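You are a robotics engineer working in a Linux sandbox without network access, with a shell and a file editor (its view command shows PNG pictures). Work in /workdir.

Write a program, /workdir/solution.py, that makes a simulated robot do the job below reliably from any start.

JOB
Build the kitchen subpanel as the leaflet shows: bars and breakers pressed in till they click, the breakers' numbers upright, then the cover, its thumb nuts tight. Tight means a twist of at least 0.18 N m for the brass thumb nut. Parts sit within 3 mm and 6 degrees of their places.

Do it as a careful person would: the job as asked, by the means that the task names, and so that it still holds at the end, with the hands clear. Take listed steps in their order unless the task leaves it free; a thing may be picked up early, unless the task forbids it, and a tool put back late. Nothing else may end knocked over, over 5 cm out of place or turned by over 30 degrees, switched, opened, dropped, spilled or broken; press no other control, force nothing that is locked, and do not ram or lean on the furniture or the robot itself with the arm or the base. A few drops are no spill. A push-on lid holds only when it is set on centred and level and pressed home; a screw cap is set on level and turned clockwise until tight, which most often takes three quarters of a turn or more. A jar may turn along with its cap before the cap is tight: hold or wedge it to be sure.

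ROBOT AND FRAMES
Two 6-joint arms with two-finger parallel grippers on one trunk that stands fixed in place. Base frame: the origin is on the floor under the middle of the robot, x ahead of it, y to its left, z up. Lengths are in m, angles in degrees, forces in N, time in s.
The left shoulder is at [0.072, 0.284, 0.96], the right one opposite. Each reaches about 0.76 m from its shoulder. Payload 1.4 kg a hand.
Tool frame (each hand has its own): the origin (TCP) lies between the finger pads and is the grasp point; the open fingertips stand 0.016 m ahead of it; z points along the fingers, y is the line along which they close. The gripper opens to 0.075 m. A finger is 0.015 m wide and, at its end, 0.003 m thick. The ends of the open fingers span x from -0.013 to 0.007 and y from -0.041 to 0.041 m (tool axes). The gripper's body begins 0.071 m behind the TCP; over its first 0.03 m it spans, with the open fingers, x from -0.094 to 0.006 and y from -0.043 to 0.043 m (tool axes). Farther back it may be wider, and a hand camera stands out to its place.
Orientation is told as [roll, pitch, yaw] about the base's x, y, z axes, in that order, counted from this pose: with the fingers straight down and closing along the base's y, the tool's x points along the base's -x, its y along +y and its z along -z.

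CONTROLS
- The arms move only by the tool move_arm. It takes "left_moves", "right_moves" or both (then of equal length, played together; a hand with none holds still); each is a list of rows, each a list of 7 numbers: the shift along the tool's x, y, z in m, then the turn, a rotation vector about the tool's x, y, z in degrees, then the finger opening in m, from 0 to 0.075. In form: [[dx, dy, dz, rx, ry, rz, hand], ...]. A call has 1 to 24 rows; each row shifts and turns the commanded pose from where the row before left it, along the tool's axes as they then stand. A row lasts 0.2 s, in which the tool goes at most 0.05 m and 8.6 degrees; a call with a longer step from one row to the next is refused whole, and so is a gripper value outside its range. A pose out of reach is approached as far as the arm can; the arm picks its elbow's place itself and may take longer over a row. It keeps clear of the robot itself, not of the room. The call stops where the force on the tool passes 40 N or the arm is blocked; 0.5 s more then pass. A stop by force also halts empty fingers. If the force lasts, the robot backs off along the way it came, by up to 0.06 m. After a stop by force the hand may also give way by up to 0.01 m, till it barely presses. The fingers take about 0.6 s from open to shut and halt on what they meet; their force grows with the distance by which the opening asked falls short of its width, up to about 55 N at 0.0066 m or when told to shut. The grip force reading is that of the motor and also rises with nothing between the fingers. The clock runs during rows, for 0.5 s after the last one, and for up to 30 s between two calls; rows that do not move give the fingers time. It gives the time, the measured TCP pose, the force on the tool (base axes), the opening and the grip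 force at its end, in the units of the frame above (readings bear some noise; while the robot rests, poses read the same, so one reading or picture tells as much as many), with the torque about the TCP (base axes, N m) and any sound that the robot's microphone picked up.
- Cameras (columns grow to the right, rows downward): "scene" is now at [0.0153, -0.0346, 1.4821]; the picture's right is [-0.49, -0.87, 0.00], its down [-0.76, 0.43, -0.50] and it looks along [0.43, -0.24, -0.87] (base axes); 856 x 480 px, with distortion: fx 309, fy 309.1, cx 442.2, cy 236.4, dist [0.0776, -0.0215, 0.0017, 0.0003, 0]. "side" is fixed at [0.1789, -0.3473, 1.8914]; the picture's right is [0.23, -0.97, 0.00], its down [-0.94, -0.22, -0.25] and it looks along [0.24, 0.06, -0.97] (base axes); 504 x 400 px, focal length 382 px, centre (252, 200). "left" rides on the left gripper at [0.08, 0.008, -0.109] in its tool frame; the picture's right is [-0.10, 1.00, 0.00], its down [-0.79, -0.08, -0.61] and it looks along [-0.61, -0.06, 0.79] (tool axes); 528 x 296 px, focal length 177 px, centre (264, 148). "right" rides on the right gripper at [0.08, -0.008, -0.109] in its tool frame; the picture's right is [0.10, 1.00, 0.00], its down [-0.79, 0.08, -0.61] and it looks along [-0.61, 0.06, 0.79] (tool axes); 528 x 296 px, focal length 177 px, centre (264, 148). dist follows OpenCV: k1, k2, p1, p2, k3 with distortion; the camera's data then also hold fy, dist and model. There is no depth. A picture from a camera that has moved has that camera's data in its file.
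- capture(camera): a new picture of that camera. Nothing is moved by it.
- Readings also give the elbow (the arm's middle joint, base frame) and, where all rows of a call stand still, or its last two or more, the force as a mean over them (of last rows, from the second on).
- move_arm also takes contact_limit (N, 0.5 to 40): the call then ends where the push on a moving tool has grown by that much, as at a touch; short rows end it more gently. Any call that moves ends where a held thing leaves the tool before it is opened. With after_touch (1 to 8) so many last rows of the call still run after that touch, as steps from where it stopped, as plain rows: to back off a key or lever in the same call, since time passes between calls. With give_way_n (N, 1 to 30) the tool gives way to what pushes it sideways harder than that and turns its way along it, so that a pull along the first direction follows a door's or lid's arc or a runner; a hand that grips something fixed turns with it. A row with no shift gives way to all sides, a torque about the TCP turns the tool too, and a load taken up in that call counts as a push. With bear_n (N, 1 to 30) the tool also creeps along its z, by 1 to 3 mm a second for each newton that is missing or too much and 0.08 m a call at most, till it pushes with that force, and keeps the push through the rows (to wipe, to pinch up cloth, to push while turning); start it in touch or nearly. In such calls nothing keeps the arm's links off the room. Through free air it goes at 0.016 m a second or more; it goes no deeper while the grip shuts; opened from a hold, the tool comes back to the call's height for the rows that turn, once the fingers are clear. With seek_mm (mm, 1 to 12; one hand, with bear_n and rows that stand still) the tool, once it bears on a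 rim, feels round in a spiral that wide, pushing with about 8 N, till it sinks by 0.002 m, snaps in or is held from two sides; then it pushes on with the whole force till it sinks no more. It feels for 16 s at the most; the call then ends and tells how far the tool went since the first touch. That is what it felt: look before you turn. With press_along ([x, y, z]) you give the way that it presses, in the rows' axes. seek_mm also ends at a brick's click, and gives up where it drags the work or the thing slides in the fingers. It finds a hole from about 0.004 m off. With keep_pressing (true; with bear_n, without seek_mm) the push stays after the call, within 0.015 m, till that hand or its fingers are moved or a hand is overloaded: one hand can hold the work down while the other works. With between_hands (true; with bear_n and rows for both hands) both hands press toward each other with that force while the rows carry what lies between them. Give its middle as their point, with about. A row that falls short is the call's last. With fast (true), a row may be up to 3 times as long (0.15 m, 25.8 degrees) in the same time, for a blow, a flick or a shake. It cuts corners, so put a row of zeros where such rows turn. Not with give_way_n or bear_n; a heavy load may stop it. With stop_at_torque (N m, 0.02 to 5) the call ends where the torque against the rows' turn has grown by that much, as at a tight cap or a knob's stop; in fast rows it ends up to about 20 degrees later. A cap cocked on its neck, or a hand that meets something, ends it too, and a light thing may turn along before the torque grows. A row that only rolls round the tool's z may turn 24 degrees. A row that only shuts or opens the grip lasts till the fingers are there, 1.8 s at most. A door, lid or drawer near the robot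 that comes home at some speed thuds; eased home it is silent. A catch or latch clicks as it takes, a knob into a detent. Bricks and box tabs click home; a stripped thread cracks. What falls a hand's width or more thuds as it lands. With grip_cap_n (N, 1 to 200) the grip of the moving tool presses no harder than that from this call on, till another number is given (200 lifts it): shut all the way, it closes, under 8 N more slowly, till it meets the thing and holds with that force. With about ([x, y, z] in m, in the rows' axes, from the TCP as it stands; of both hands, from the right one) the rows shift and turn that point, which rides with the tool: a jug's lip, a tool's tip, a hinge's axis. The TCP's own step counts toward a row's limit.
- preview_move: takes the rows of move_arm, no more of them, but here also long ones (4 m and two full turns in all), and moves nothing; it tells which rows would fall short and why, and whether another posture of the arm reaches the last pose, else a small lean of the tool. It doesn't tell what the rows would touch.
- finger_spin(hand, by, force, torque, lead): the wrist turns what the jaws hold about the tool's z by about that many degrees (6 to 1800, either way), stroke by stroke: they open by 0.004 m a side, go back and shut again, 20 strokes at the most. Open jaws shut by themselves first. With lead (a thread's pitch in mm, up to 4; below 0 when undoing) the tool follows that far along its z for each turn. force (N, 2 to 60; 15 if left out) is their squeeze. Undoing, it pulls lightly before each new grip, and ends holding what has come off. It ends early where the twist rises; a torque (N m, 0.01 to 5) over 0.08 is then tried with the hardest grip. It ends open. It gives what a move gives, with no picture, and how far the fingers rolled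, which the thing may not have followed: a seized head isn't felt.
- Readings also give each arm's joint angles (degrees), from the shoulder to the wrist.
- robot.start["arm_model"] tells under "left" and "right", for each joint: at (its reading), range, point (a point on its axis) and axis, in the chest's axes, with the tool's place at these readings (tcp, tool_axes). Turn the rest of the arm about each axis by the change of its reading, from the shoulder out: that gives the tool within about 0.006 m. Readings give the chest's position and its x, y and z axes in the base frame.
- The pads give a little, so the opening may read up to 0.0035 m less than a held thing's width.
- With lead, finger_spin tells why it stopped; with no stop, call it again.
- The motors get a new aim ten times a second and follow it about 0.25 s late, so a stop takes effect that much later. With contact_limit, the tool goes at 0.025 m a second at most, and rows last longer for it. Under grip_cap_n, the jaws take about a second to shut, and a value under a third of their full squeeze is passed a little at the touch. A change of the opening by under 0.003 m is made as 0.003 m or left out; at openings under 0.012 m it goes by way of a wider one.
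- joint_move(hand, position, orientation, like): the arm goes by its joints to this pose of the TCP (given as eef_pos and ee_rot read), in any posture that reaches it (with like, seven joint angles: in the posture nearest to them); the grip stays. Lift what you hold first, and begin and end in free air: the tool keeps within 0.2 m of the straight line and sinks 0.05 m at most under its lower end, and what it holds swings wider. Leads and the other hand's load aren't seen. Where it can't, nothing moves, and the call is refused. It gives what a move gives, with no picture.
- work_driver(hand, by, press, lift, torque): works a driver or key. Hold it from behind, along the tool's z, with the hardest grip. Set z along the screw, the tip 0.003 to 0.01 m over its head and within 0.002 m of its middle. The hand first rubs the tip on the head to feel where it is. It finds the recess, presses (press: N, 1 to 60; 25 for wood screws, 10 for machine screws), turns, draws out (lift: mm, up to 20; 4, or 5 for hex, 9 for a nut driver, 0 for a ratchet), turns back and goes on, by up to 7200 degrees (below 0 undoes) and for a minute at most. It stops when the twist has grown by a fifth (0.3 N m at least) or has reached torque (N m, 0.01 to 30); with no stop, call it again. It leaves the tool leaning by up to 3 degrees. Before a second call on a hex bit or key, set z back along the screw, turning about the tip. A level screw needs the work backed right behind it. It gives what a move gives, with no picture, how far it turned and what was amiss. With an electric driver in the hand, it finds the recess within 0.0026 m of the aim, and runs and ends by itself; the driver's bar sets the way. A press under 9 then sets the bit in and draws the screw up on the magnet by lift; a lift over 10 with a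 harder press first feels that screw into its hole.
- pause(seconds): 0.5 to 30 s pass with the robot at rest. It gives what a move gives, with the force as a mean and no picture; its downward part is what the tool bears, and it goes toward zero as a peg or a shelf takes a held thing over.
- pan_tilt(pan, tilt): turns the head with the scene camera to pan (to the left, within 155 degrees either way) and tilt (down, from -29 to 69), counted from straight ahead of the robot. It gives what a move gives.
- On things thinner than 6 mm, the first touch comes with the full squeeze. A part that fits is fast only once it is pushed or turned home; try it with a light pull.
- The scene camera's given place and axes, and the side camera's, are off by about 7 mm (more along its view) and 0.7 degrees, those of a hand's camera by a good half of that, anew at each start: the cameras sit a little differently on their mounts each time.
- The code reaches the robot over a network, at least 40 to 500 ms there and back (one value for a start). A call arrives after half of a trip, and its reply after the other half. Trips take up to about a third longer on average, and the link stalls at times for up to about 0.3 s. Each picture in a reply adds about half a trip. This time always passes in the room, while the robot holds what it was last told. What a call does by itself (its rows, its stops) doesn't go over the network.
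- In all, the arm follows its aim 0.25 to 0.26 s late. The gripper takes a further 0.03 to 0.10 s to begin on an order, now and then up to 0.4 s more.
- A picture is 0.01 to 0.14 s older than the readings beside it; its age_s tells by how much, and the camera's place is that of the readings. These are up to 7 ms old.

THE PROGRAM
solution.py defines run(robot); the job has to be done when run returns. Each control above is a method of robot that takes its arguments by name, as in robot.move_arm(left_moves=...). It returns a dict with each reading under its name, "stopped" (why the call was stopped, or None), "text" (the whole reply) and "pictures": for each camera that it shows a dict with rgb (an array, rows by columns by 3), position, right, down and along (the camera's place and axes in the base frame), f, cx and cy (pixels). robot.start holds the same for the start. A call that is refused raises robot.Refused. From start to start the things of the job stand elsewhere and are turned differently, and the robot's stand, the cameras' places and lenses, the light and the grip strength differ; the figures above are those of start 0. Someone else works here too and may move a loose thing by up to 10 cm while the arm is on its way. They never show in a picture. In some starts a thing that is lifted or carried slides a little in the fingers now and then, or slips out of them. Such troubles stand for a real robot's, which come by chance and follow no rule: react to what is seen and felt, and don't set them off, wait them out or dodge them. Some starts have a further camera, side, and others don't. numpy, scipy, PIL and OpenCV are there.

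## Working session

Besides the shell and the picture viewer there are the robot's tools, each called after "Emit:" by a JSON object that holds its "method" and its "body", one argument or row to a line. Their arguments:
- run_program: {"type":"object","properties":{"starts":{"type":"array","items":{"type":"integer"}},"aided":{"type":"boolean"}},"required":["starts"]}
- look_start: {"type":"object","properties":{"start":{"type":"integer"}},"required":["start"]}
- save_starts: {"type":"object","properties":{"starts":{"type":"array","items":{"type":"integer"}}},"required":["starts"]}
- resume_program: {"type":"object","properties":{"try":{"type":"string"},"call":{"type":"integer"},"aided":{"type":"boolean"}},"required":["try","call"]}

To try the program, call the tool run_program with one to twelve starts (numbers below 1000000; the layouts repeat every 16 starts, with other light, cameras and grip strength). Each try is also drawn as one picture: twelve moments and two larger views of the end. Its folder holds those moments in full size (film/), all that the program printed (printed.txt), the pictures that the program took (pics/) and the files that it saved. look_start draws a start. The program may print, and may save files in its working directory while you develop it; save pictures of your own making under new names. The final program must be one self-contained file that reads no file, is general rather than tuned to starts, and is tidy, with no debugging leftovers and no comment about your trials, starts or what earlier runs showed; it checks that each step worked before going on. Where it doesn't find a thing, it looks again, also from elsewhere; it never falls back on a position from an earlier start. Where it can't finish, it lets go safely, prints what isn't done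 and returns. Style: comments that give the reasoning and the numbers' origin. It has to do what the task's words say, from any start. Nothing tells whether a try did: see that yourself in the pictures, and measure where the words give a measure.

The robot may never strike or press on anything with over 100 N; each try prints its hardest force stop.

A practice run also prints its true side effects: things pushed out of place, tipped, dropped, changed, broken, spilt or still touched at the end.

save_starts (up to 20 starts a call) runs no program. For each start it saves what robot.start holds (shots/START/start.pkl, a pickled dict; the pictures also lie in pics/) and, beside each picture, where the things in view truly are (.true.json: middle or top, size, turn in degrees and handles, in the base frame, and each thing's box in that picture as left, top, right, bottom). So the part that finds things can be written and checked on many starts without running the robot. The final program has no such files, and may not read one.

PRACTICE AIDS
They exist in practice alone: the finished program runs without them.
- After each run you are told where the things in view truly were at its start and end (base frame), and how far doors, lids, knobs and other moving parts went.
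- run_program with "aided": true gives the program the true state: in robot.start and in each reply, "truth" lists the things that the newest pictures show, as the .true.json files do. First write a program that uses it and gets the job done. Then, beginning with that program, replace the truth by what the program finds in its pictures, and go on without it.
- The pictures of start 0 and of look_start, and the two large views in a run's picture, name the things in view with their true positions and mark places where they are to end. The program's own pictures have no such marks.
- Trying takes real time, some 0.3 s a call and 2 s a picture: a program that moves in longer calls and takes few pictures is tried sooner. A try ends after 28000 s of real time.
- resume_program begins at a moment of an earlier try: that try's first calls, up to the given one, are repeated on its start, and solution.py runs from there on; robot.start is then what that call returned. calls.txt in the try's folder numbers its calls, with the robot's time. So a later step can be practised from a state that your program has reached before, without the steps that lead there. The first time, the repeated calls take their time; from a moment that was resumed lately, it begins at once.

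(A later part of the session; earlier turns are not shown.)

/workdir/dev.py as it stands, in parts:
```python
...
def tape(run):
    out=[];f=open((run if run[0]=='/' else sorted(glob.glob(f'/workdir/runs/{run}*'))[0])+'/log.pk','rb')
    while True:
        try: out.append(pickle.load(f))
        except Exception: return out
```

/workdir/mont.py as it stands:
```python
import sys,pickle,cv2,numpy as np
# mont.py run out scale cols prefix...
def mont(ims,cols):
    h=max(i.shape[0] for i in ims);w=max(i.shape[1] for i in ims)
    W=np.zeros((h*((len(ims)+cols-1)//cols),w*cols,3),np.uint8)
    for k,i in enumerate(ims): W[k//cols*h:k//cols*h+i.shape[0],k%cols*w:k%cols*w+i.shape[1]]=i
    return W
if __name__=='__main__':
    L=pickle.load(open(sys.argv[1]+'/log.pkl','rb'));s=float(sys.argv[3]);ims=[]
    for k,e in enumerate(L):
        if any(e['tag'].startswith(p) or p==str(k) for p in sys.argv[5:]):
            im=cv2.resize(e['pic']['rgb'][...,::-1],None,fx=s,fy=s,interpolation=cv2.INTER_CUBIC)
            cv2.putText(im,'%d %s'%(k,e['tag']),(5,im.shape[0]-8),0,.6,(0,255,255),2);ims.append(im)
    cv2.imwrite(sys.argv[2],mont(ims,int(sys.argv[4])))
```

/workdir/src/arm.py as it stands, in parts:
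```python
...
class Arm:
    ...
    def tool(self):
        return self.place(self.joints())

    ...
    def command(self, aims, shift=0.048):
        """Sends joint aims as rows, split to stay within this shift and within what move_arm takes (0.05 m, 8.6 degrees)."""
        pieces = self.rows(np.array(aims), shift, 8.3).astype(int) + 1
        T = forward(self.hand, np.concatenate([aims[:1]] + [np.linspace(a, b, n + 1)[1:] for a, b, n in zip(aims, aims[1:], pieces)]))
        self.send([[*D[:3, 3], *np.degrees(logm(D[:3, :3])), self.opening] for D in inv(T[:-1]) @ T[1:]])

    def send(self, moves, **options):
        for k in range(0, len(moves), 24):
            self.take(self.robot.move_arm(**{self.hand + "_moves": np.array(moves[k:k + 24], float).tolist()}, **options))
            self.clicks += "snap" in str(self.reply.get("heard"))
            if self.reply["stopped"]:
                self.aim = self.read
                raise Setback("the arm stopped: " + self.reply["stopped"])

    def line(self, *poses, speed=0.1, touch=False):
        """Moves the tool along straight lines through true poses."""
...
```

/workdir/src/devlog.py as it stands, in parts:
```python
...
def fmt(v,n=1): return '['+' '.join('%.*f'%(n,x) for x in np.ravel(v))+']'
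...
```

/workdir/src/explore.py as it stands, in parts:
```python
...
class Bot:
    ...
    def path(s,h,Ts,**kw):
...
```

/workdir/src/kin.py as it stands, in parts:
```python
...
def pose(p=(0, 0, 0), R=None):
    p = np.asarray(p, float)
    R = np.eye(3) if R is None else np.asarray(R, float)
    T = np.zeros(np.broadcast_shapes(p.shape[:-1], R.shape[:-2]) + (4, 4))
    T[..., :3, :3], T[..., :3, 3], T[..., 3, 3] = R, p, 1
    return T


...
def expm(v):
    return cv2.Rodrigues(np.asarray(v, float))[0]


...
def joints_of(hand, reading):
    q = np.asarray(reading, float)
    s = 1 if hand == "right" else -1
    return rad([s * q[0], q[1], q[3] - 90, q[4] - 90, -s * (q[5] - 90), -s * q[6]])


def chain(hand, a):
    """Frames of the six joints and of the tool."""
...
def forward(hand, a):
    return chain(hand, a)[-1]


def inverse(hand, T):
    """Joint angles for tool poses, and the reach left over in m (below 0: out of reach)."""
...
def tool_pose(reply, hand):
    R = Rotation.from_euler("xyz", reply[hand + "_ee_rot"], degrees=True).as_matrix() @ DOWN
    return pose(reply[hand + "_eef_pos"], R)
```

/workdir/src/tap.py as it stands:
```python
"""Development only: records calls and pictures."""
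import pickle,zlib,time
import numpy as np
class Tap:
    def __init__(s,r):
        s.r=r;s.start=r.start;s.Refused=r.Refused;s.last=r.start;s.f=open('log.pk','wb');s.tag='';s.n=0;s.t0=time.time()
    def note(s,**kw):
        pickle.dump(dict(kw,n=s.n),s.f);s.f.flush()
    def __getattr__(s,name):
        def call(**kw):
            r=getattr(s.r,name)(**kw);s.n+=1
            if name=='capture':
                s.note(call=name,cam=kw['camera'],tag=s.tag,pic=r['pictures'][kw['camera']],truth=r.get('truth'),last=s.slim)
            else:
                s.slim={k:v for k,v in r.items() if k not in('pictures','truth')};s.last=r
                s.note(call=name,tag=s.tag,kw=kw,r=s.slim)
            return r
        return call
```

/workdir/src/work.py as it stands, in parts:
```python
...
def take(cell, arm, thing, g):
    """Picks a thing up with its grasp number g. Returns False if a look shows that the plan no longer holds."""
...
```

Emit:
{"method": "run_program", "body": {
  "starts": [1],
  "aided": true
}}

```text
start 1: the program ran to its end; ended at 820 s after 459 calls; force stops 0; side effects: none; picture: runs/016_start1/film.png
truly, at the start (base frame, m): grey subpanel cover middle [0.517, 0.306, 0.74], turned 0.0 degrees; red breaker middle [0.501, -0.222, 0.742], turned 66.0 degrees; blue breaker middle [0.47, -0.399, 0.742], turned -66.0 degrees; white breaker middle [0.616, -0.375, 0.742], turned 147.0 degrees; wide green breaker middle [0.716, -0.079, 0.755], turned -20.0 degrees; red breaker middle [0.321, -0.164, 0.742], turned -18.0 degrees; red breaker middle [0.391, -0.27, 0.742], turned 93.0 degrees; blue breaker middle [0.38, -0.335, 0.764], turned -88.0 degrees; white breaker middle [0.355, -0.399, 0.742], turned -54.0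 degrees; blue breaker middle [0.669, -0.238, 0.742], turned -77.0 degrees; short neutral bar middle [0.351, 0.073, 0.737], turned -62.0 degrees; short neutral bar middle [0.425, -0.002, 0.737], turned 92.0 degrees; long brass ground bar middle [0.416, 0.106, 0.737], turned 82.0 degrees; brass thumb nut middle [0.32, 0.188, 0.738], turned -46.0 degrees; brass thumb nut middle [0.379, -0.026, 0.738], turned 85.0 degrees; brass thumb nut middle [0.418, -0.167, 0.738], turned -94.0 degrees
truly, at the end (base frame, m): grey subpanel cover middle [0.517, 0.306, 0.74], turned 0.0 degrees; red breaker middle [0.319, -0.577, 0.742], turned -115.0 degrees; blue breaker middle [0.47, -0.399, 0.742], turned -66.0 degrees; white breaker middle [0.616, -0.375, 0.742], turned 147.0 degrees; wide green breaker middle [0.716, -0.079, 0.755], turned -20.0 degrees; red breaker middle [0.321, -0.164, 0.742], turned -18.0 degrees; red breaker middle [0.391, -0.27, 0.742], turned 93.0 degrees; blue breaker middle [0.38, -0.335, 0.764], turned -88.0 degrees; white breaker middle [0.355, -0.399, 0.742], turned -54.0 degrees; blue breaker middle [0.669, -0.238, 0.742], turned -77.0 degrees; short neutral bar middle [0.314, 0.616, 0.742], turned 20.0 degrees; short neutral bar middle [0.425, -0.002, 0.737], turned 92.0 degrees; long brass ground bar middle [0.618, 0.0, 0.767], turned 90.0 degrees; brass thumb nut middle [0.32, 0.188, 0.738], turned -46.0 degrees; brass thumb nut middle [0.379, -0.026, 0.738], turned 85.0 degrees; brass thumb nut middle [0.418, -0.167, 0.738], turned -94.0 degrees
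39 t99 missing []
98 t187 ground bar False
341 t630 neutral bar False
427 t773 neutral bar False
427 t773 green breaker False
459 t820 des else up(S, 0.03), 0.001)
    ~~~~~^^^^^^^^^^^^^^^^^^^^^^^^^^^^^^^^^^^^^^^^^^^^^^^^^^^^^^^^^^^^^^^^^^^^^^
  File "/workdir/src/work.py", line 86, in carry
    cell.travel(arm, joints)
    ~~~~~~~~~~~^^^^^^^^^^^^^
  File "/workdir/src/cell.py", line 66, in travel
    arm.follow(way)
    ~~~~~~~~~~^^^^^
  File "/workdir/src/arm.py", line 86, in follow
    self.command(aims)
    ~~~~~~~~~~~~^^^^^^
  File "/workdir/src/arm.py", line 94, in command
    self.send([[*D[:3, 3], *np.degrees(logm(D[:3, :3])), self.opening] for D in inv(T[:-1]) @ T[1:]])
    ~~~~~~~~~^^^^^^^^^^^^^^^^^^^^^^^^^^^^^^^^^^^^^^^^^^^^^^^^^^^^^^^^^^^^^^^^^^^^^^^^^^^^^^^^^^^^^^^^
  File "/workdir/src/arm.py", line 102, in send
    raise Setback("the arm stopped: " + self.reply["stopped"])
arm.Setback: the arm stopped: stopped in row 3 (right hand): the held thing left the tool; the commanded pose is now the measured one
```

```bash
cd /workdir; grep -v saved runs/016_start1/notes.txt | cut -c1-170 | head -90
```

```text
39 t99 missing []
39 t99 plan ground bar 7.8 S[412 117]-rz20/70-E-rx70/25-U
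42 t109 examine ground bar [1.25 1.25 1.25 0.71] [1391] [0.80 0.80 0.79 0.73] 1 [0 1 -0 -0 -0 -180]
42 t109 close located 1161 0.59 [-1.3 -1.0 -1.2] [0.5 0.7 -0.1]
47 t115 gripped [0.5 -0.6 -0.2 0.2 -0.2 -0.1] w 23.2 of 23.0, open 29
53 t127 hover [-1.3 0.6 -0.7 -0.4 0.1 -1.3] held 0.94 [2.1 0.7 0.6 0.2 -1.3 0.2] 136 0.76 [0.2 -0.5 0.4]
54 t128 down [1.0 -6.8 -3.4 -0.7 0.1 -0.9]
56 t131 plan ground bar 4.8 E[351 -545]-rx70/25-U
60 t138 examine ground bar [1.38] [2075] [0.59] 0 [-2 0 -2 -0 -1 0]
60 t138 close  0 0.00 [0.0 0.0 0.0] [0.0 -0.2 -0.5]
66 t145 gripped [-0.4 0.1 -0.7 -0.1 0.2 -0.1] w 13.6 of 14.0, open 34
72 t154 hover [-3.8 -0.6 -4.1 -0.7 0.6 -0.1] held 0.94 [-0.7 0.0 -0.6 0.0 0.7 -0.1] 1286 0.71 [0.6 1.0 0.8]
76 t157 hover [1.4 1.1 3.3 -0.2 -0.3 0.1] held 0.94 [-0.2 -0.1 0.1 -0.0 0.5 0.0] 1322 0.73 [-0.8 0.5 -0.7]
80 t160 hover [-0.6 0.5 0.0 -0.2 -0.2 0.1] held 0.94 [-0.1 -0.0 -0.0 -0.0 0.2 0.1] 1289 0.72 [-0.4 -0.5 -0.3]
81 t162 bar down [3.3 2.2 5.4 0.3 -0.7 0.1]
86 t169 seated [3.9 0.8 2.6 1.6 -3.4 2.3] 0.86 cost 1.1 lean 41
90 t174 press 0.004 [2.5 1.5 5.1] [-1.5 -0.7 1.8] None
91 t176 press 0.02 [9.1 4.3 0.6] [-1.4 -1.0 3.3] None
92 t178 press 0.035 [14.8 6.8 -6.2] [-3.9 -2.4 4.7] None
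93 t179 press 0.05 [16.7 7.8 -8.8] [-8.0 -4.5 8.5] None
94 t181 press 0.065 [16.8 8.0 -10.2] [-11.1 -5.4 14.0] None
95 t183 press 0.08 [17.4 7.6 -11.2] [-17.6 -8.7 19.5] None
96 t184 press 0.095 [17.4 7.6 -12.1] [-23.2 -11.8 24.2] None
98 t187 ground bar False
98 t187 plan neutral bar 5.6 S[346 83]-lz40/50-E-lx50/40-U-lx10/10-U
102 t200 examine neutral bar [0.75 0.76 0.76 0.20] [1052] [0.83 0.82 0.82 0.56] 0 [0 -3 -1 -0 0 -0]
102 t200 close located 771 0.49 [2.8 3.7 0.4] [-0.6 -1.3 -0.5]
108 t207 gripped [0.9 -0.3 -0.0 0.1 0.3 -0.3] w 22.9 of 23.0, open 43
112 t213 hover [-2.5 -1.0 -1.2 0.7 0.4 0.1] held 0.89 [-0.6 0.2 -1.1 0.0 -0.5 0.3] 0 0.00 [0.0 0.0 0.0]
113 t214 down [-0.7 4.6 -3.5 0.7 -0.1 -0.5]
115 t217 plan neutral bar 3.2 E[342 643]-lx50/40-U-lx10/10-U
118 t224 examine neutral bar [-0.77] [1292] [0.20] 0 [-4 0 -0 0 -1 -0]
118 t224 examine neutral bar [-0.77] [1292] [0.20] 0 [-4 0 -0 0 -1 -0]
124 t234 plan neutral bar 6.4 S[452 411]-lz0/0-S-lz30/60-E-lx50/40-U
127 t239 examine neutral bar [-0.58] [1987] [0.44] 0 [0 -0 -4 -7 0 0]
127 t239 examine neutral bar [-0.58] [1987] [0.44] 0 [0 -0 -4 -7 0 0]
184 t342 plan neutral bar 6.7 S[423 8]-ry40/40-S-rz30/60-E-rx50/40-U
187 t349 examine neutral bar [-0.02] [1787] [0.92] 0 [0 3 -0 -0 -0 0]
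187 t349 examine neutral bar [-0.02] [1787] [0.92] 0 [0 3 -0 -0 -0 0]
193 t358 plan neutral bar 4.5 E[674 -119]-rz40/40-E-lx50/40-U
196 t363 examine neutral bar [-1.05] [524] [0.33] 0 [5 0 -4 0 -0 0]
196 t363 examine neutral bar [-1.05] [524] [0.33] 0 [5 0 -4 0 -0 0]
255 t475 plan neutral bar 6.7 S[422 8]-ry40/40-S-lz30/60-E-lx50/40-U
258 t481 examine neutral bar [0.00] [2019] [0.90] 0 [0 -1 1 1 0 0]
258 t481 examine neutral bar [0.00] [2019] [0.90] 0 [0 -1 1 1 0 0]
299 t564 plan neutral bar 6.7 S[422 8]-ry40/40-S-rz30/60-E-rx50/40-U
302 t570 examine neutral bar [0.01] [2000] [0.90] 0 [0 -2 1 1 0 0]
302 t570 examine neutral bar [0.01] [2000] [0.90] 0 [0 -2 1 1 0 0]
306 t575 plan neutral bar 6.7 S[422 7]-ry40/40-S-rz30/60-E-rx50/40-U
309 t581 examine neutral bar [-0.08] [1833] [0.91] 0 [0 -3 1 -0 0 -0]
309 t581 examine neutral bar [-0.08] [1833] [0.91] 0 [0 -3 1 -0 0 -0]
313 t586 plan neutral bar 6.7 S[422 8]-ry40/40-S-rz30/60-E-rx50/40-U
316 t592 examine neutral bar [-0.09] [1812] [0.90] 0 [0 -2 1 1 0 0]
316 t592 examine neutral bar [-0.09] [1812] [0.90] 0 [0 -2 1 1 0 0]
320 t597 plan neutral bar 6.7 S[423 9]-ry40/40-S-rz30/60-E-rx50/40-U
323 t603 examine neutral bar [-0.08] [1933] [0.93] 0 [0 -1 1 -1 0 -0]
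323 t603 examine neutral bar [-0.08] [1933] [0.93] 0 [0 -1 1 -1 0 -0]
327 t608 plan neutral bar 6.7 S[422 7]-ry40/40-S-rz30/60-E-rx50/40-U
330 t614 examine neutral bar [-0.07] [1890] [0.93] 0 [0 -2 1 2 0 0]
330 t614 examine neutral bar [-0.07] [1890] [0.93] 0 [0 -2 1 2 0 0]
334 t619 plan neutral bar 6.7 S[422 7]-ry40/40-S-rz30/60-E-rx50/40-U
337 t625 examine neutral bar [-0.12] [1923] [0.92] 0 [0 -3 1 -2 0 -0]
337 t625 examine neutral bar [-0.12] [1923] [0.92] 0 [0 -3 1 -2 0 -0]
341 t630 neutral bar False
341 t630 plan neutral bar 6.7 S[422 8]-ry40/40-S-rz30/60-E-rx50/40-U
344 t636 examine neutral bar [-0.14] [1832] [0.89] 0 [0 -1 1 1 0 0]
344 t636 examine neutral bar [-0.14] [1832] [0.89] 0 [0 -1 1 1 0 0]
348 t641 plan neutral bar 6.7 S[422 8]-ry40/40-S-rz30/60-E-rx50/40-U
351 t647 examine neutral bar [-0.10] [1836] [0.89] 0 [0 -2 1 1 0 0]
351 t647 examine neutral bar [-0.10] [1836] [0.89] 0 [0 -2 1 1 0 0]
355 t652 plan neutral bar 6.7 S[422 7]-ry40/40-S-rz30/60-E-rx50/40-U
358 t658 examine neutral bar [0.08] [1877] [0.91] 0 [0 -3 1 -1 0 -0]
358 t658 examine neutral bar [0.08] [1877] [0.91] 0 [0 -3 1 -1 0 -0]
362 t663 plan neutral bar 6.7 S[421 10]-ry40/40-S-rz30/60-E-rx50/40-U
365 t668 examine neutral bar [-0.05] [1844] [0.93] 0 [0 -0 1 0 -0 -0]
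365 t668 examine neutral bar [-0.05] [1844] [0.93] 0 [0 -0 1 0 -0 -0]
369 t673 plan neutral bar 6.7 S[423 7]-ry40/40-S-rz30/60-E-rx50/40-U
372 t679 examine neutral bar [0.00] [1843] [0.89] 0 [0 -3 0 0 0 0]
372 t679 examine neutral bar [0.00] [1843] [0.89] 0 [0 -3 0 0 0 0]
376 t684 plan neutral bar 6.7 S[422 7]-ry40/40-S-rz30/60-E-rx50/40-U
379 t690 examine neutral bar [-0.05] [1813] [0.88] 0 [0 -2 1 1 0 0]
379 t690 examine neutral bar [-0.05] [1813] [0.88] 0 [0 -2 1 1 0 0]
383 t695 plan neutral bar 6.7 S[422 8]-ry40/40-S-rz30/60-E-rx50/40-U
386 t700 examine neutral bar [-0.11] [1832] [0.90] 0 [0 -2 1 1 0 0]
386 t700 examine neutral bar [-0.11] [1832] [0.90] 0 [0 -2 1 1 0 0]
390 t705 plan neutral bar 6.7 S[422 7]-ry40/40-S-rz30/60-E-rx50/40-U
393 t711 examine neutral bar [-0.01] [1821] [0.90] 0 [0 -2 1 0 0 0]
393 t711 examine neutral bar [-0.01] [1821] [0.90] 0 [0 -2 1 0 0 0]
397 t716 plan neutral bar 6.7 S[422 7]-ry40/40-S-rz30/60-E-rx50/40-U
400 t722 examine neutral bar [-0.13] [1800] [0.89] 0 [0 -3 1 -0 0 -0]
```

```bash
cd /workdir; cat > mm.py <<'E'
import sys,cv2,glob
from mont import mont
# mm.py run cols scale n...
run=sorted(glob.glob('runs/%s*'%sys.argv[1]))[0];s=float(sys.argv[3])
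ims=[cv2.resize(cv2.imread('%s/m/%s.jpg'%(run,n)),None,fx=s,fy=s,interpolation=cv2.INTER_AREA) for n in sys.argv[4:]]
cv2.imwrite('v/a.png',mont(ims,int(sys.argv[2])))
E
grep -v saved runs/016_start1/notes.txt | cut -c1-170 | tail -28 | head -22; python mm.py 016 2 0.8 42 80 86 118 127 187
```

```text
430 t780 plan red breaker 3.6 S[499 -210]-rx40/50-U-ry60/60-U
433 t782 examine red breaker [0.87] [3000] [0.65] 0 [-1 0 3 -0 1 -0]
433 t782 close located 379 0.60 [-0.7 -1.3 0.7] [-0.4 1.1 -2.4]
442 t792 gripped [0.6 -0.4 1.0 -0.1 0.2 -0.0] w 39.4 of 40.0, open 60
446 t801 hover [-0.9 1.9 1.2 2.0 -0.6 0.2] held 0.75 [1.3 0.1 -0.2 -0.1 -2.8 -0.0] 0 0.00 [0.0 0.0 0.0]
447 t803 down [0.3 2.0 0.4 0.7 -0.1 0.0]
449 t806 plan red breaker 1.8 U[351 -545]-ry60/60-U
452 t812 examine red breaker [0.65] [3180] [0.58] 0 [8 2 0 0 0 0]
452 t812 close  0 0.00 [0.0 0.0 0.0] [0.0 -1.6 1.0]
457 t818 gripped [-0.6 -0.5 0.3 -0.3 -0.1 0.2] w 23.8 of 24.6, open 45
459 t820 des else up(S, 0.03), 0.001)
    ~~~~~^^^^^^^^^^^^^^^^^^^^^^^^^^^^^^^^^^^^^^^^^^^^^^^^^^^^^^^^^^^^^^^^^^^^^^
  File "/workdir/src/work.py", line 86, in carry
    cell.travel(arm, joints)
    ~~~~~~~~~~~^^^^^^^^^^^^^
  File "/workdir/src/cell.py", line 66, in travel
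    arm.follow(way)
    ~~~~~~~~~~^^^^^
  File "/workdir/src/arm.py", line 86, in follow
    self.command(aims)
    ~~~~~~~~~~~~^^^^^^
  File "/workdir/src/arm.py", line 94, in command
```

View /workdir/v/a.png

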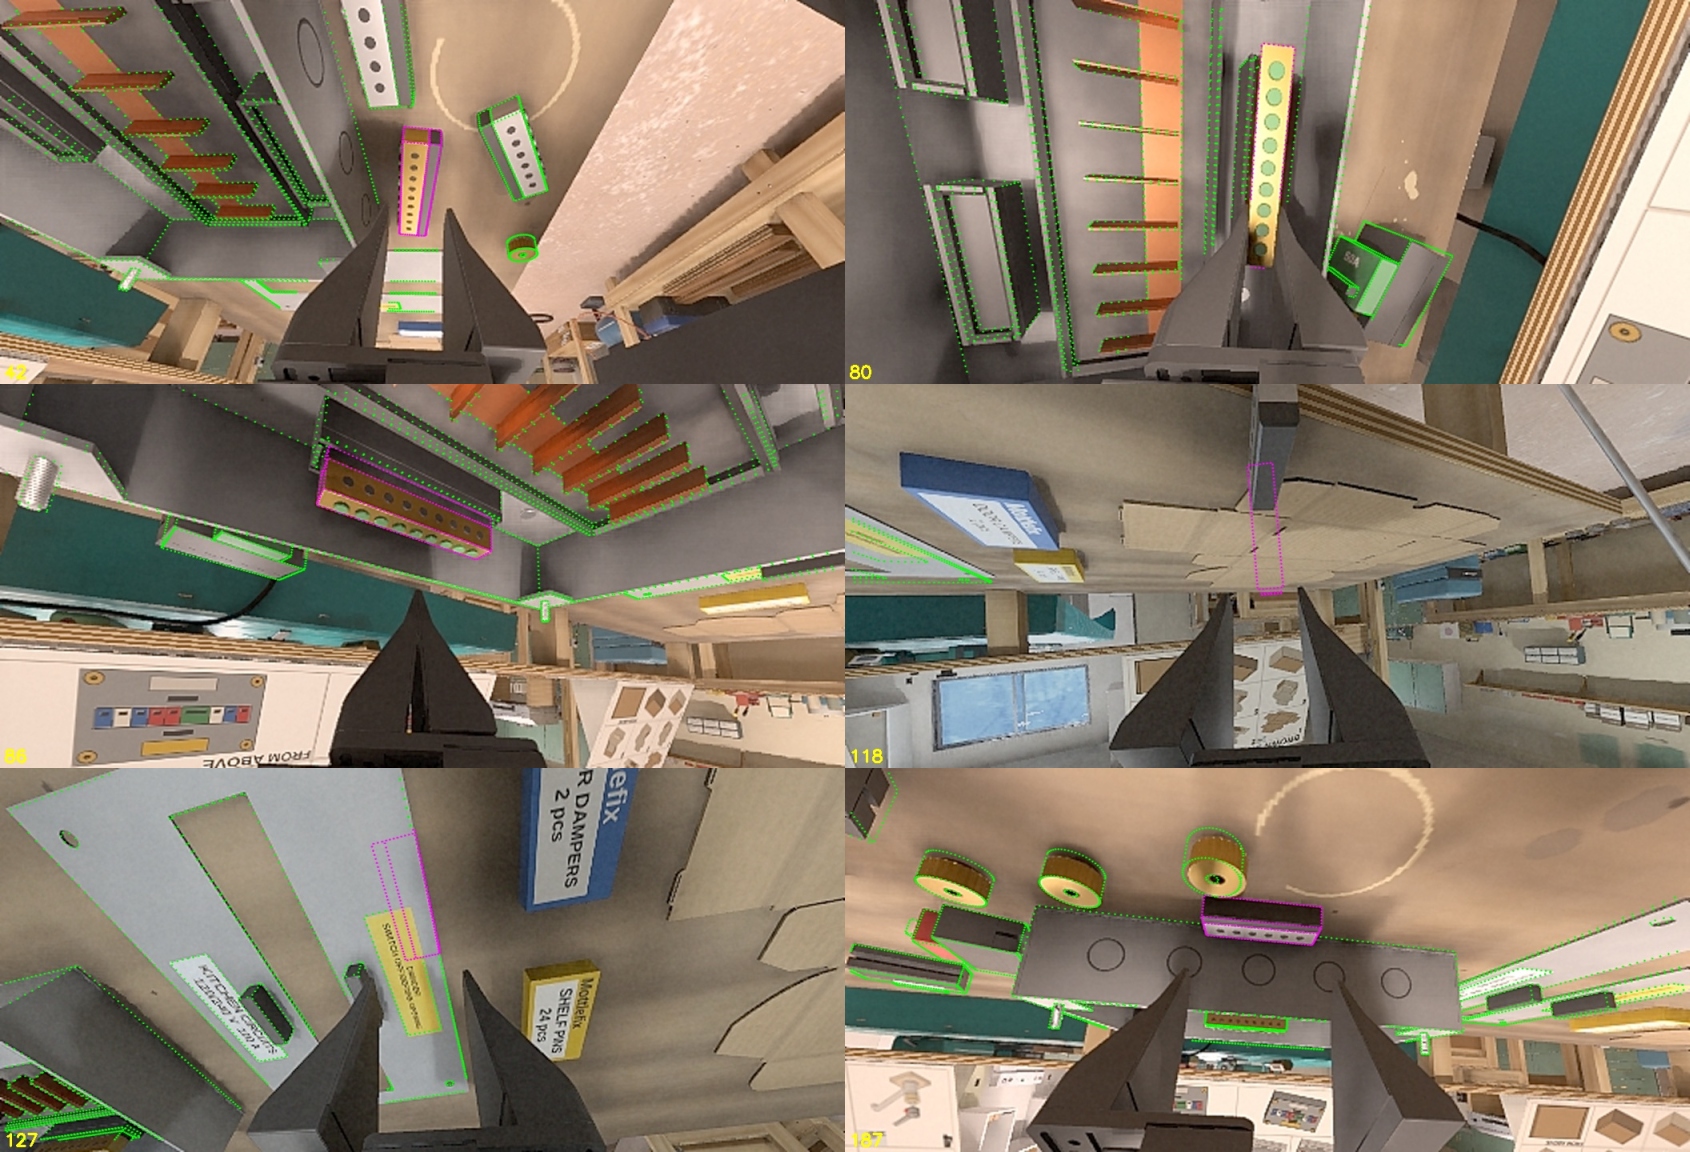

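```bash
cd /workdir; cat > tr.py <<'E'
import sys;sys.path[:0]=['/workdir/src','/workdir']
import dev
from devlog import *
def trace(run):
    cmd={};out=[]
    for e in dev.tape(run):
        if e['call']!='move_arm': continue
        r=e['r'];h='left' if 'left_moves' in e['kw'] else 'right';M=np.array(e['kw'][h+'_moves']);T=tool_pose(r,h)
        if h not in cmd or r['stopped']: cmd[h]=T
        else:
            for m in M: cmd[h]=cmd[h]@pose(m[:3],expm(rad(m[3:6])))
        out.append((e['n'],h,len(M),inverse(h,cmd[h])[0],inverse(h,T)[0],cmd[h],T,r))
    return out
if __name__=='__main__':
    last={}
    for n,h,k,c,q,C,T,r in trace(sys.argv[1]):
        if int(sys.argv[2])<=n<=int(sys.argv[3]) and h in last:
            print(n,h[0],k,'dcmd',fmt(np.degrees(c-last[h][0]),2),'dq',fmt(np.degrees(q-last[h][1]),2),'lag',fmt(np.degrees(c-q),2),'dp',fmt((T-last[h][2])[:3,3]*1e3),'q',fmt(np.degrees(q),0) if k>6 else '')
        last[h]=(c,q,T)
E
python tr.py 016 47 54; python tr.py 016 66 82
```

```text
47 r 1 dcmd [0.00 0.00 0.00 0.00 0.00 0.00] dq [0.02 0.15 -0.06 0.11 0.10 0.02] lag [0.31 0.83 0.81 -0.59 -0.31 -0.40] dp [-0.8 -0.1 -1.0] q 
48 r 2 dcmd [-0.13 -3.97 -1.55 4.52 0.30 0.44] dq [-0.09 -1.69 -1.22 4.70 0.10 -0.02] lag [0.28 -1.46 0.49 -0.77 -0.11 0.05] dp [-4.4 -5.1 17.6] q 
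49 r 24 dcmd [-82.44 -21.28 27.71 23.09 40.58 -71.04] dq [-82.05 -21.82 28.24 21.54 39.08 -70.54] lag [-0.12 -0.93 -0.04 0.77 1.38 -0.45] dp [6.7 -446.4 149.5] q [-37 36 5 -28 53 -36]
50 r 12 dcmd [-32.85 22.62 0.78 -12.03 16.02 -28.90] dq [-32.63 21.75 1.72 -13.48 16.11 -30.45] lag [-0.34 -0.05 -0.98 2.22 1.30 1.10] dp [-71.6 -188.3 -91.9] q [-70 58 7 -41 69 -67]
51 r 1 dcmd [0.20 -1.79 -0.61 2.10 0.47 0.54] dq [0.01 -0.22 -1.00 2.75 0.27 0.93] lag [-0.15 -1.61 -0.59 1.58 1.50 0.71] dp [0.4 -1.0 6.5] q 
52 r 1 dcmd [-0.02 -1.63 0.68 -0.68 0.21 -0.62] dq [-0.12 -1.74 0.20 -0.39 0.27 -0.33] lag [-0.05 -1.50 -0.11 1.29 1.44 0.42] dp [0.9 -4.2 10.0] q 
54 r 3 dcmd [0.84 3.45 -0.66 -4.41 -1.64 -2.06] dq [0.73 1.81 -0.44 -2.95 -0.10 -1.31] lag [0.06 0.14 -0.33 -0.17 -0.10 -0.32] dp [4.7 0.7 -12.6] q 
66 r 1 dcmd [0.00 0.00 0.00 0.00 0.00 0.00] dq [-0.02 0.00 -0.01 0.00 0.02 0.01] lag [-0.27 0.30 -0.02 -1.20 0.09 0.58] dp [0.0 -0.1 0.0] q 
67 r 2 dcmd [-0.06 -12.02 1.10 11.10 0.11 -0.00] dq [0.17 -10.84 1.00 11.03 -0.14 -0.11] lag [-0.50 -0.88 0.09 -1.12 0.34 0.69] dp [-4.2 3.5 25.8] q 
68 r 21 dcmd [50.15 50.20 -109.80 105.96 40.34 -98.03] dq [49.63 49.68 -110.78 105.90 40.38 -97.14] lag [0.02 -0.36 1.06 -1.06 0.30 -0.20] dp [265.7 516.1 -38.6] q [18 69 -43 -47 15 -109]
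69 r 1 dcmd [-0.67 -0.49 -0.08 -0.09 0.66 -0.14] dq [-0.43 0.01 -0.44 0.63 0.09 -0.22] lag [-0.21 -0.86 1.43 -1.78 0.87 -0.12] dp [1.8 -4.0 1.7] q 
70 r 1 dcmd [0.20 0.03 0.65 -0.61 0.55 0.30] dq [0.07 -0.04 1.12 -1.24 0.29 -0.01] lag [-0.08 -0.79 0.96 -1.15 1.14 0.19] dp [-1.2 1.2 -3.8] q 
71 r 1 dcmd [0.07 -0.04 -0.69 0.46 0.27 -0.00] dq [-0.03 -0.01 -0.05 0.26 0.51 0.06] lag [0.01 -0.82 0.32 -0.96 0.90 0.13] dp [-1.2 0.7 0.7] q 
73 r 1 dcmd [-0.43 -0.61 -0.23 -0.63 0.77 0.68] dq [-0.20 -0.12 0.23 -0.98 0.93 0.49] lag [-0.21 -1.31 -0.15 -0.60 0.74 0.32] dp [2.0 1.0 2.7] q 
74 r 1 dcmd [0.20 0.45 -0.52 0.79 -0.53 -0.59] dq [0.06 -0.02 0.14 0.48 -0.03 -0.21] lag [-0.07 -0.84 -0.81 -0.29 0.25 -0.06] dp [-2.2 -0.2 -1.4] q 
75 r 1 dcmd [0.06 -0.01 -0.63 0.29 -0.22 0.30] dq [0.03 0.14 -1.60 1.05 -0.19 0.06] lag [-0.04 -1.00 0.16 -1.04 0.21 0.18] dp [3.0 0.8 6.1] q 
77 r 1 dcmd [-0.37 0.91 0.08 -0.26 0.88 0.01] dq [-0.19 0.06 -0.27 -0.15 0.34 -0.05] lag [-0.22 -0.14 0.52 -1.15 0.76 0.24] dp [2.0 -0.6 1.8] q 
78 r 1 dcmd [-0.00 0.10 0.45 -0.16 -0.52 0.00] dq [-0.06 0.10 -0.01 -0.14 0.03 0.12] lag [-0.17 -0.14 0.98 -1.17 0.21 0.12] dp [0.4 -0.4 -0.7] q 
79 r 1 dcmd [0.20 0.01 0.48 -0.02 -0.01 -0.29] dq [0.17 -0.17 1.23 -0.51 -0.13 -0.11] lag [-0.14 0.03 0.22 -0.69 0.32 -0.07] dp [-3.6 0.4 -4.9] q 
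81 r 3 dcmd [-0.31 1.71 0.69 -2.21 0.74 0.20] dq [-0.15 1.00 0.22 -1.85 0.30 0.01] lag [-0.30 0.75 0.69 -1.05 0.76 0.12] dp [2.7 0.0 -8.1] q 
82 r 1 dcmd [0.00 0.00 0.00 0.00 0.00 0.00] dq [-0.02 0.34 -0.71 -0.07 0.36 0.04] lag [-0.28 0.40 1.40 -0.98 0.40 0.08] dp [1.9 1.3 1.3] q 
```

```bash
cd /workdir; cp solution.py sol_main.py; cat > solution.py <<'E'
import sys,os,pickle,traceback
os.environ['OPENBLAS_NUM_THREADS']='1'
sys.path[:0]=['/workdir/src','/workdir']
from work import *
from tap import Tap
def run(robot):
    D.robot=robot=Tap(robot);a=Arm(robot,'right');a.opening=0
    a.line(up(a.tool(),.03));q0=a.aim.copy();last=q0
    def go(q,n=1,tag=''):
        nonlocal last
        robot.tag=tag;a.command(list(np.linspace(last,q,n+1)));last=q
    for j in (2,1,3,4,0):
        for v in list(np.arange(.25,1.6,.25))+list(np.arange(1.25,-1.6,-.25))+list(np.arange(-1.25,.1,.25)):
            go(q0+rad(v)*np.eye(6)[j],1,'j%d'%j)
    T=forward('right',q0);lo=inverse('right',up(T,-.016))[0]
    for n in (3,8):
        for k in range(6):
            go(lo,n,'d%d'%n);go(q0,n,'u%d'%n)
E
```

```text
(no output)
```

Emit:
{"method": "resume_program", "body": {
  "try": "016_start1",
  "call": 80
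}}

```text
start 1: the program ran to its end; ended at 313 s after 145 calls; force stops 0; side effects: ground bar is still touched; picture: runs/017_start1/film.png
truly, at the start (base frame, m): grey subpanel cover middle [0.517, 0.306, 0.74], turned 0.0 degrees; red breaker middle [0.501, -0.222, 0.742], turned 66.0 degrees; blue breaker middle [0.47, -0.399, 0.742], turned -66.0 degrees; white breaker middle [0.616, -0.375, 0.742], turned 147.0 degrees; wide green breaker middle [0.716, -0.079, 0.755], turned -20.0 degrees; red breaker middle [0.321, -0.164, 0.742], turned -18.0 degrees; red breaker middle [0.391, -0.27, 0.742], turned 93.0 degrees; blue breaker middle [0.38, -0.335, 0.764], turned -88.0 degrees; white breaker middle [0.355, -0.399, 0.742], turned -54.0 degrees; blue breaker middle [0.669, -0.238, 0.742], turned -77.0 degrees; short neutral bar middle [0.351, 0.073, 0.737], turned -62.0 degrees; short neutral bar middle [0.425, -0.002, 0.737], turned 92.0 degrees; long brass ground bar middle [0.416, 0.106, 0.737], turned 82.0 degrees; brass thumb nut middle [0.32, 0.188, 0.738], turned -46.0 degrees; brass thumb nut middle [0.379, -0.026, 0.738], turned 85.0 degrees; brass thumb nut middle [0.418, -0.167, 0.738], turned -94.0 degrees
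truly, at the end (base frame, m): grey subpanel cover middle [0.517, 0.306, 0.74], turned 0.0 degrees; red breaker middle [0.501, -0.222, 0.742], turned 66.0 degrees; blue breaker middle [0.47, -0.399, 0.742], turned -66.0 degrees; white breaker middle [0.616, -0.375, 0.742], turned 147.0 degrees; wide green breaker middle [0.716, -0.079, 0.755], turned -20.0 degrees; red breaker middle [0.321, -0.164, 0.742], turned -18.0 degrees; red breaker middle [0.391, -0.27, 0.742], turned 93.0 degrees; blue breaker middle [0.38, -0.335, 0.764], turned -88.0 degrees; white breaker middle [0.355, -0.399, 0.742], turned -54.0 degrees; blue breaker middle [0.669, -0.238, 0.742], turned -77.0 degrees; short neutral bar middle [0.351, 0.073, 0.737], turned -62.0 degrees; short neutral bar middle [0.425, -0.002, 0.737], turned 92.0 degrees; long brass ground bar middle [0.615, -0.004, 0.794], turned 89.0 degrees; brass thumb nut middle [0.32, 0.188, 0.738], turned -46.0 degrees; brass thumb nut middle [0.379, -0.026, 0.738], turned 85.0 degrees; brass thumb nut middle [0.418, -0.167, 0.738], turned -94.0 degrees
```

```bash
cd /workdir; cat > t1.py <<'E'
from tr import *
import matplotlib;matplotlib.use('Agg');import matplotlib.pyplot as P
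R=trace('017');E=[e for e in dev.tape('017') if e['call']=='move_arm']
c=np.degrees([r[3] for r in R]);q=np.degrees([joints_of('right',r[7]['right_joint angles']) for r in R])
f,ax=P.subplots(6,1,figsize=(15,11))
for j in range(6): ax[j].plot(c[1:,j]-c[1,j]*(j==9),'.-');ax[j].plot(q[1:,j],'.-');ax[j].grid()
P.tight_layout();P.savefig('v/a.png',dpi=90)
for r,e in zip(R,E):
    if e['tag'][:1] in 'du' and e['tag']: print(e['tag'],fmt(r[6][:3,3]*1e3),end=' ')
E
python t1.py 2>&1 | tail -5
```

```text
Traceback (most recent call last):
  File "/workdir/t1.py", line 2, in <module>
    import matplotlib;matplotlib.use('Agg');import matplotlib.pyplot as P
    ^^^^^^^^^^^^^^^^^
ModuleNotFoundError: No module named 'matplotlib'
```

```bash
cd /workdir; cat > pl.py <<'E'
import numpy as np,cv2
def plot(panels,name='v/a.png',W=1300,H=170):
    out=[]
    for lines in panels:
        im=np.full((H,W,3),255,np.uint8);lo=min(np.min(l) for l in lines);hi=max(np.max(l) for l in lines)+1e-9
        for l,col in zip(lines,[(200,0,0),(0,0,220),(0,150,0),(0,0,0)]):
            p=np.c_[40+np.arange(len(l))*(W-50)/len(l),H-8-(np.array(l)-lo)/(hi-lo)*(H-16)].astype(np.int32)
            cv2.polylines(im,[p],False,col,1,cv2.LINE_AA)
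            for u in p: cv2.circle(im,tuple(map(int,u)),2,col,-1)
        cv2.putText(im,'%.1f'%hi,(0,14),0,.4,(0,0,0));cv2.putText(im,'%.1f'%lo,(0,H-4),0,.4,(0,0,0));im[-1]=0;out.append(im)
    cv2.imwrite(name,np.vstack(out))
E
cat > t1.py <<'E'
from tr import *
from pl import plot
R=trace('017');E=[e for e in dev.tape('017') if e['call']=='move_arm']
c=np.degrees([r[3] for r in R]);q=np.degrees([joints_of('right',r[7]['right_joint angles']) for r in R])
plot([[c[1:,j],q[1:,j]] for j in range(6)])
for r,e in zip(R,E):
    if e['tag'][:1] in 'du' and e['tag']: print(e['tag'],fmt(r[6][:3,3]*1e3),end=' ')
E
python t1.py 2>&1 | tail -5
```

```text
d3 [616.6 -34.0 824.2] u3 [612.4 -35.4 823.2] d3 [614.8 -34.1 819.4] u3 [610.1 -35.7 819.2] d3 [612.6 -34.7 813.7] u3 [608.1 -35.5 815.2] d3 [611.6 -34.4 814.8] u3 [609.0 -34.9 816.6] d3 [614.1 -33.1 818.0] u3 [609.6 -35.2 816.7] d3 [613.3 -33.5 817.0] u3 [611.0 -33.9 820.8] d8 [615.8 -32.4 821.3] u8 [611.6 -34.1 820.0] d8 [612.2 -32.9 814.9] u8 [610.8 -34.2 818.8] d8 [613.1 -33.1 815.9] u8 [610.5 -34.1 817.9] d8 [613.3 -32.5 816.5] u8 [611.0 -34.4 818.9] d8 [614.3 -33.1 818.3] u8 [609.8 -34.3 816.8] d8 [613.6 -32.5 816.4] u8 [610.2 -33.5 817.3] 
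```

View /workdir/v/a.png

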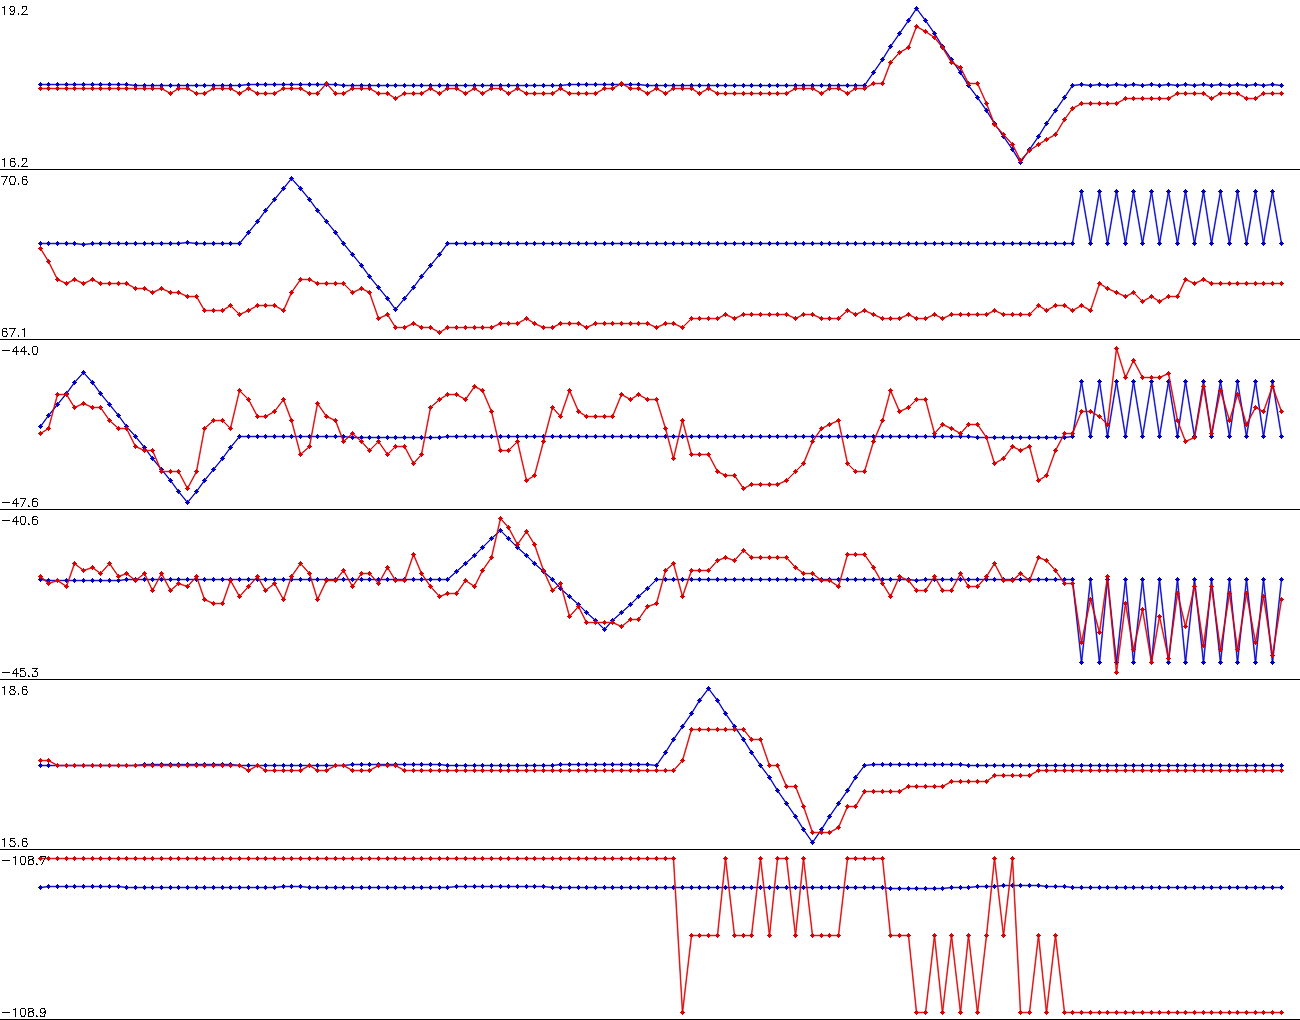

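```bash
cd /workdir; cat >> tr.py <<'E'
def jac(h,q):
    F=chain(h,q);p=F[-1][:3,3];ax=[F[k][:3,a] for k,a in enumerate((2,1,1,1,0,2))]
    return np.array([np.r_[np.cross(a,p-F[k][:3,3]),a] for k,a in enumerate(ax)]).T
def taus(R): return np.array([jac(r[1],r[4]).T@np.r_[r[7][r[1]+'_ft_force'],r[7][r[1]+'_torque']] for r in R])
E
cat > t1.py <<'E'
from tr import *
from pl import plot
R=trace('017')[1:]
c=np.degrees([r[3] for r in R]);q=np.degrees([r[4] for r in R]);t=taus(R);K=[]
for j in range(6):
    A=np.c_[c[:,j]-q[:,j],np.ones(len(c))];k=np.linalg.lstsq(A,t[:,j],rcond=None)[0];K.append(k);print(j,fmt(k,3),'res %.3f'%np.std(A@k-t[:,j]),'sd %.3f'%t[:,j].std())
plot([[K[j][0]*(c[:,j]-q[:,j])+K[j][1],t[:,j]] for j in range(5)])
E
python t1.py 2>&1 | tail -6
```

```text
0 [-0.290 0.077] res 0.715 sd 0.716
1 [-0.515 1.680] res 0.856 sd 0.892
2 [0.232 0.574] res 1.372 sd 1.380
3 [-0.865 0.178] res 1.094 sd 1.161
4 [-0.016 -0.141] res 0.244 sd 0.244
5 [-0.266 0.041] res 0.252 sd 0.254
```

View /workdir/v/a.png

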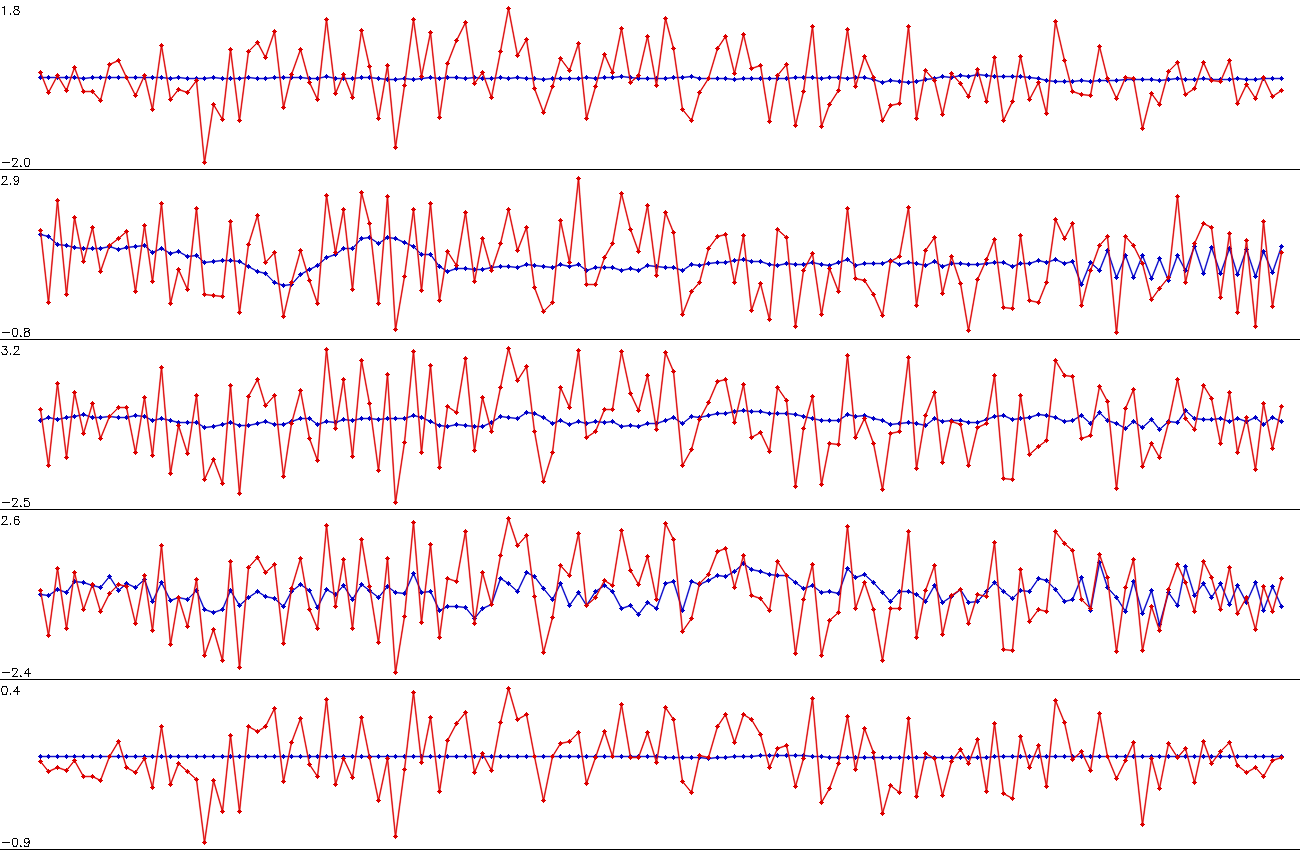

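```bash
cd /workdir; cat > solution.py <<'E'
import sys,os,pickle,traceback
os.environ['OPENBLAS_NUM_THREADS']='1'
sys.path[:0]=['/workdir/src','/workdir']
from work import *
from tap import Tap
def run(robot):
    D.robot=robot=Tap(robot);a=Arm(robot,'right');a.opening=0
    a.line(up(a.tool(),.04))
    def test(tag,rows,n=14,pause=False,**kw):
        robot.tag=tag;Q=[];P=[];t0=a.reply['t'];W=[]
        for k in range(n):
            a.send([list(np.array(r)*(-1)**k)+[0] for r in rows],**kw);Q.append(a.read);P.append(a.tool()[:3,3])
            if pause: a.take(robot.pause(seconds=.5));W.append(a.tool()[:3,3]-P[-1])
        Q=np.degrees(Q);P=np.array(P)*1e3
        print(tag,'dt %.1f'%((a.reply['t']-t0)/n),'sd q',fmt(Q[:,:4].std(0),2),'step q',fmt(np.diff(Q[:,:4],axis=0).std(0),2),'step p',fmt(np.diff(P,axis=0).std(0)),fmt(np.std(W,0)*1e3,2) if pause else '',flush=True)
    z=[0]*6;r=[0,0,0,0,0,.2]
    for p in range(2):
        test('zero',[z],6);test('tiny',[[0,0,1e-5,0,0,0]]);test('small',[[0,0,2e-4,0,0,0]]);test('roll',[r],pause=True);test('roll6',[np.array(r)/6]*6)
        test('roll+z',[r,z,z,z]);test('limit',[r],contact_limit=40);test('fast',[r],fast=True);test('give',[[0,0,2e-4,0,0,0]],give_way_n=30)
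        a.line(pose((-.1,-.03,0))@a.tool())
E
```

```text
(no output)
```

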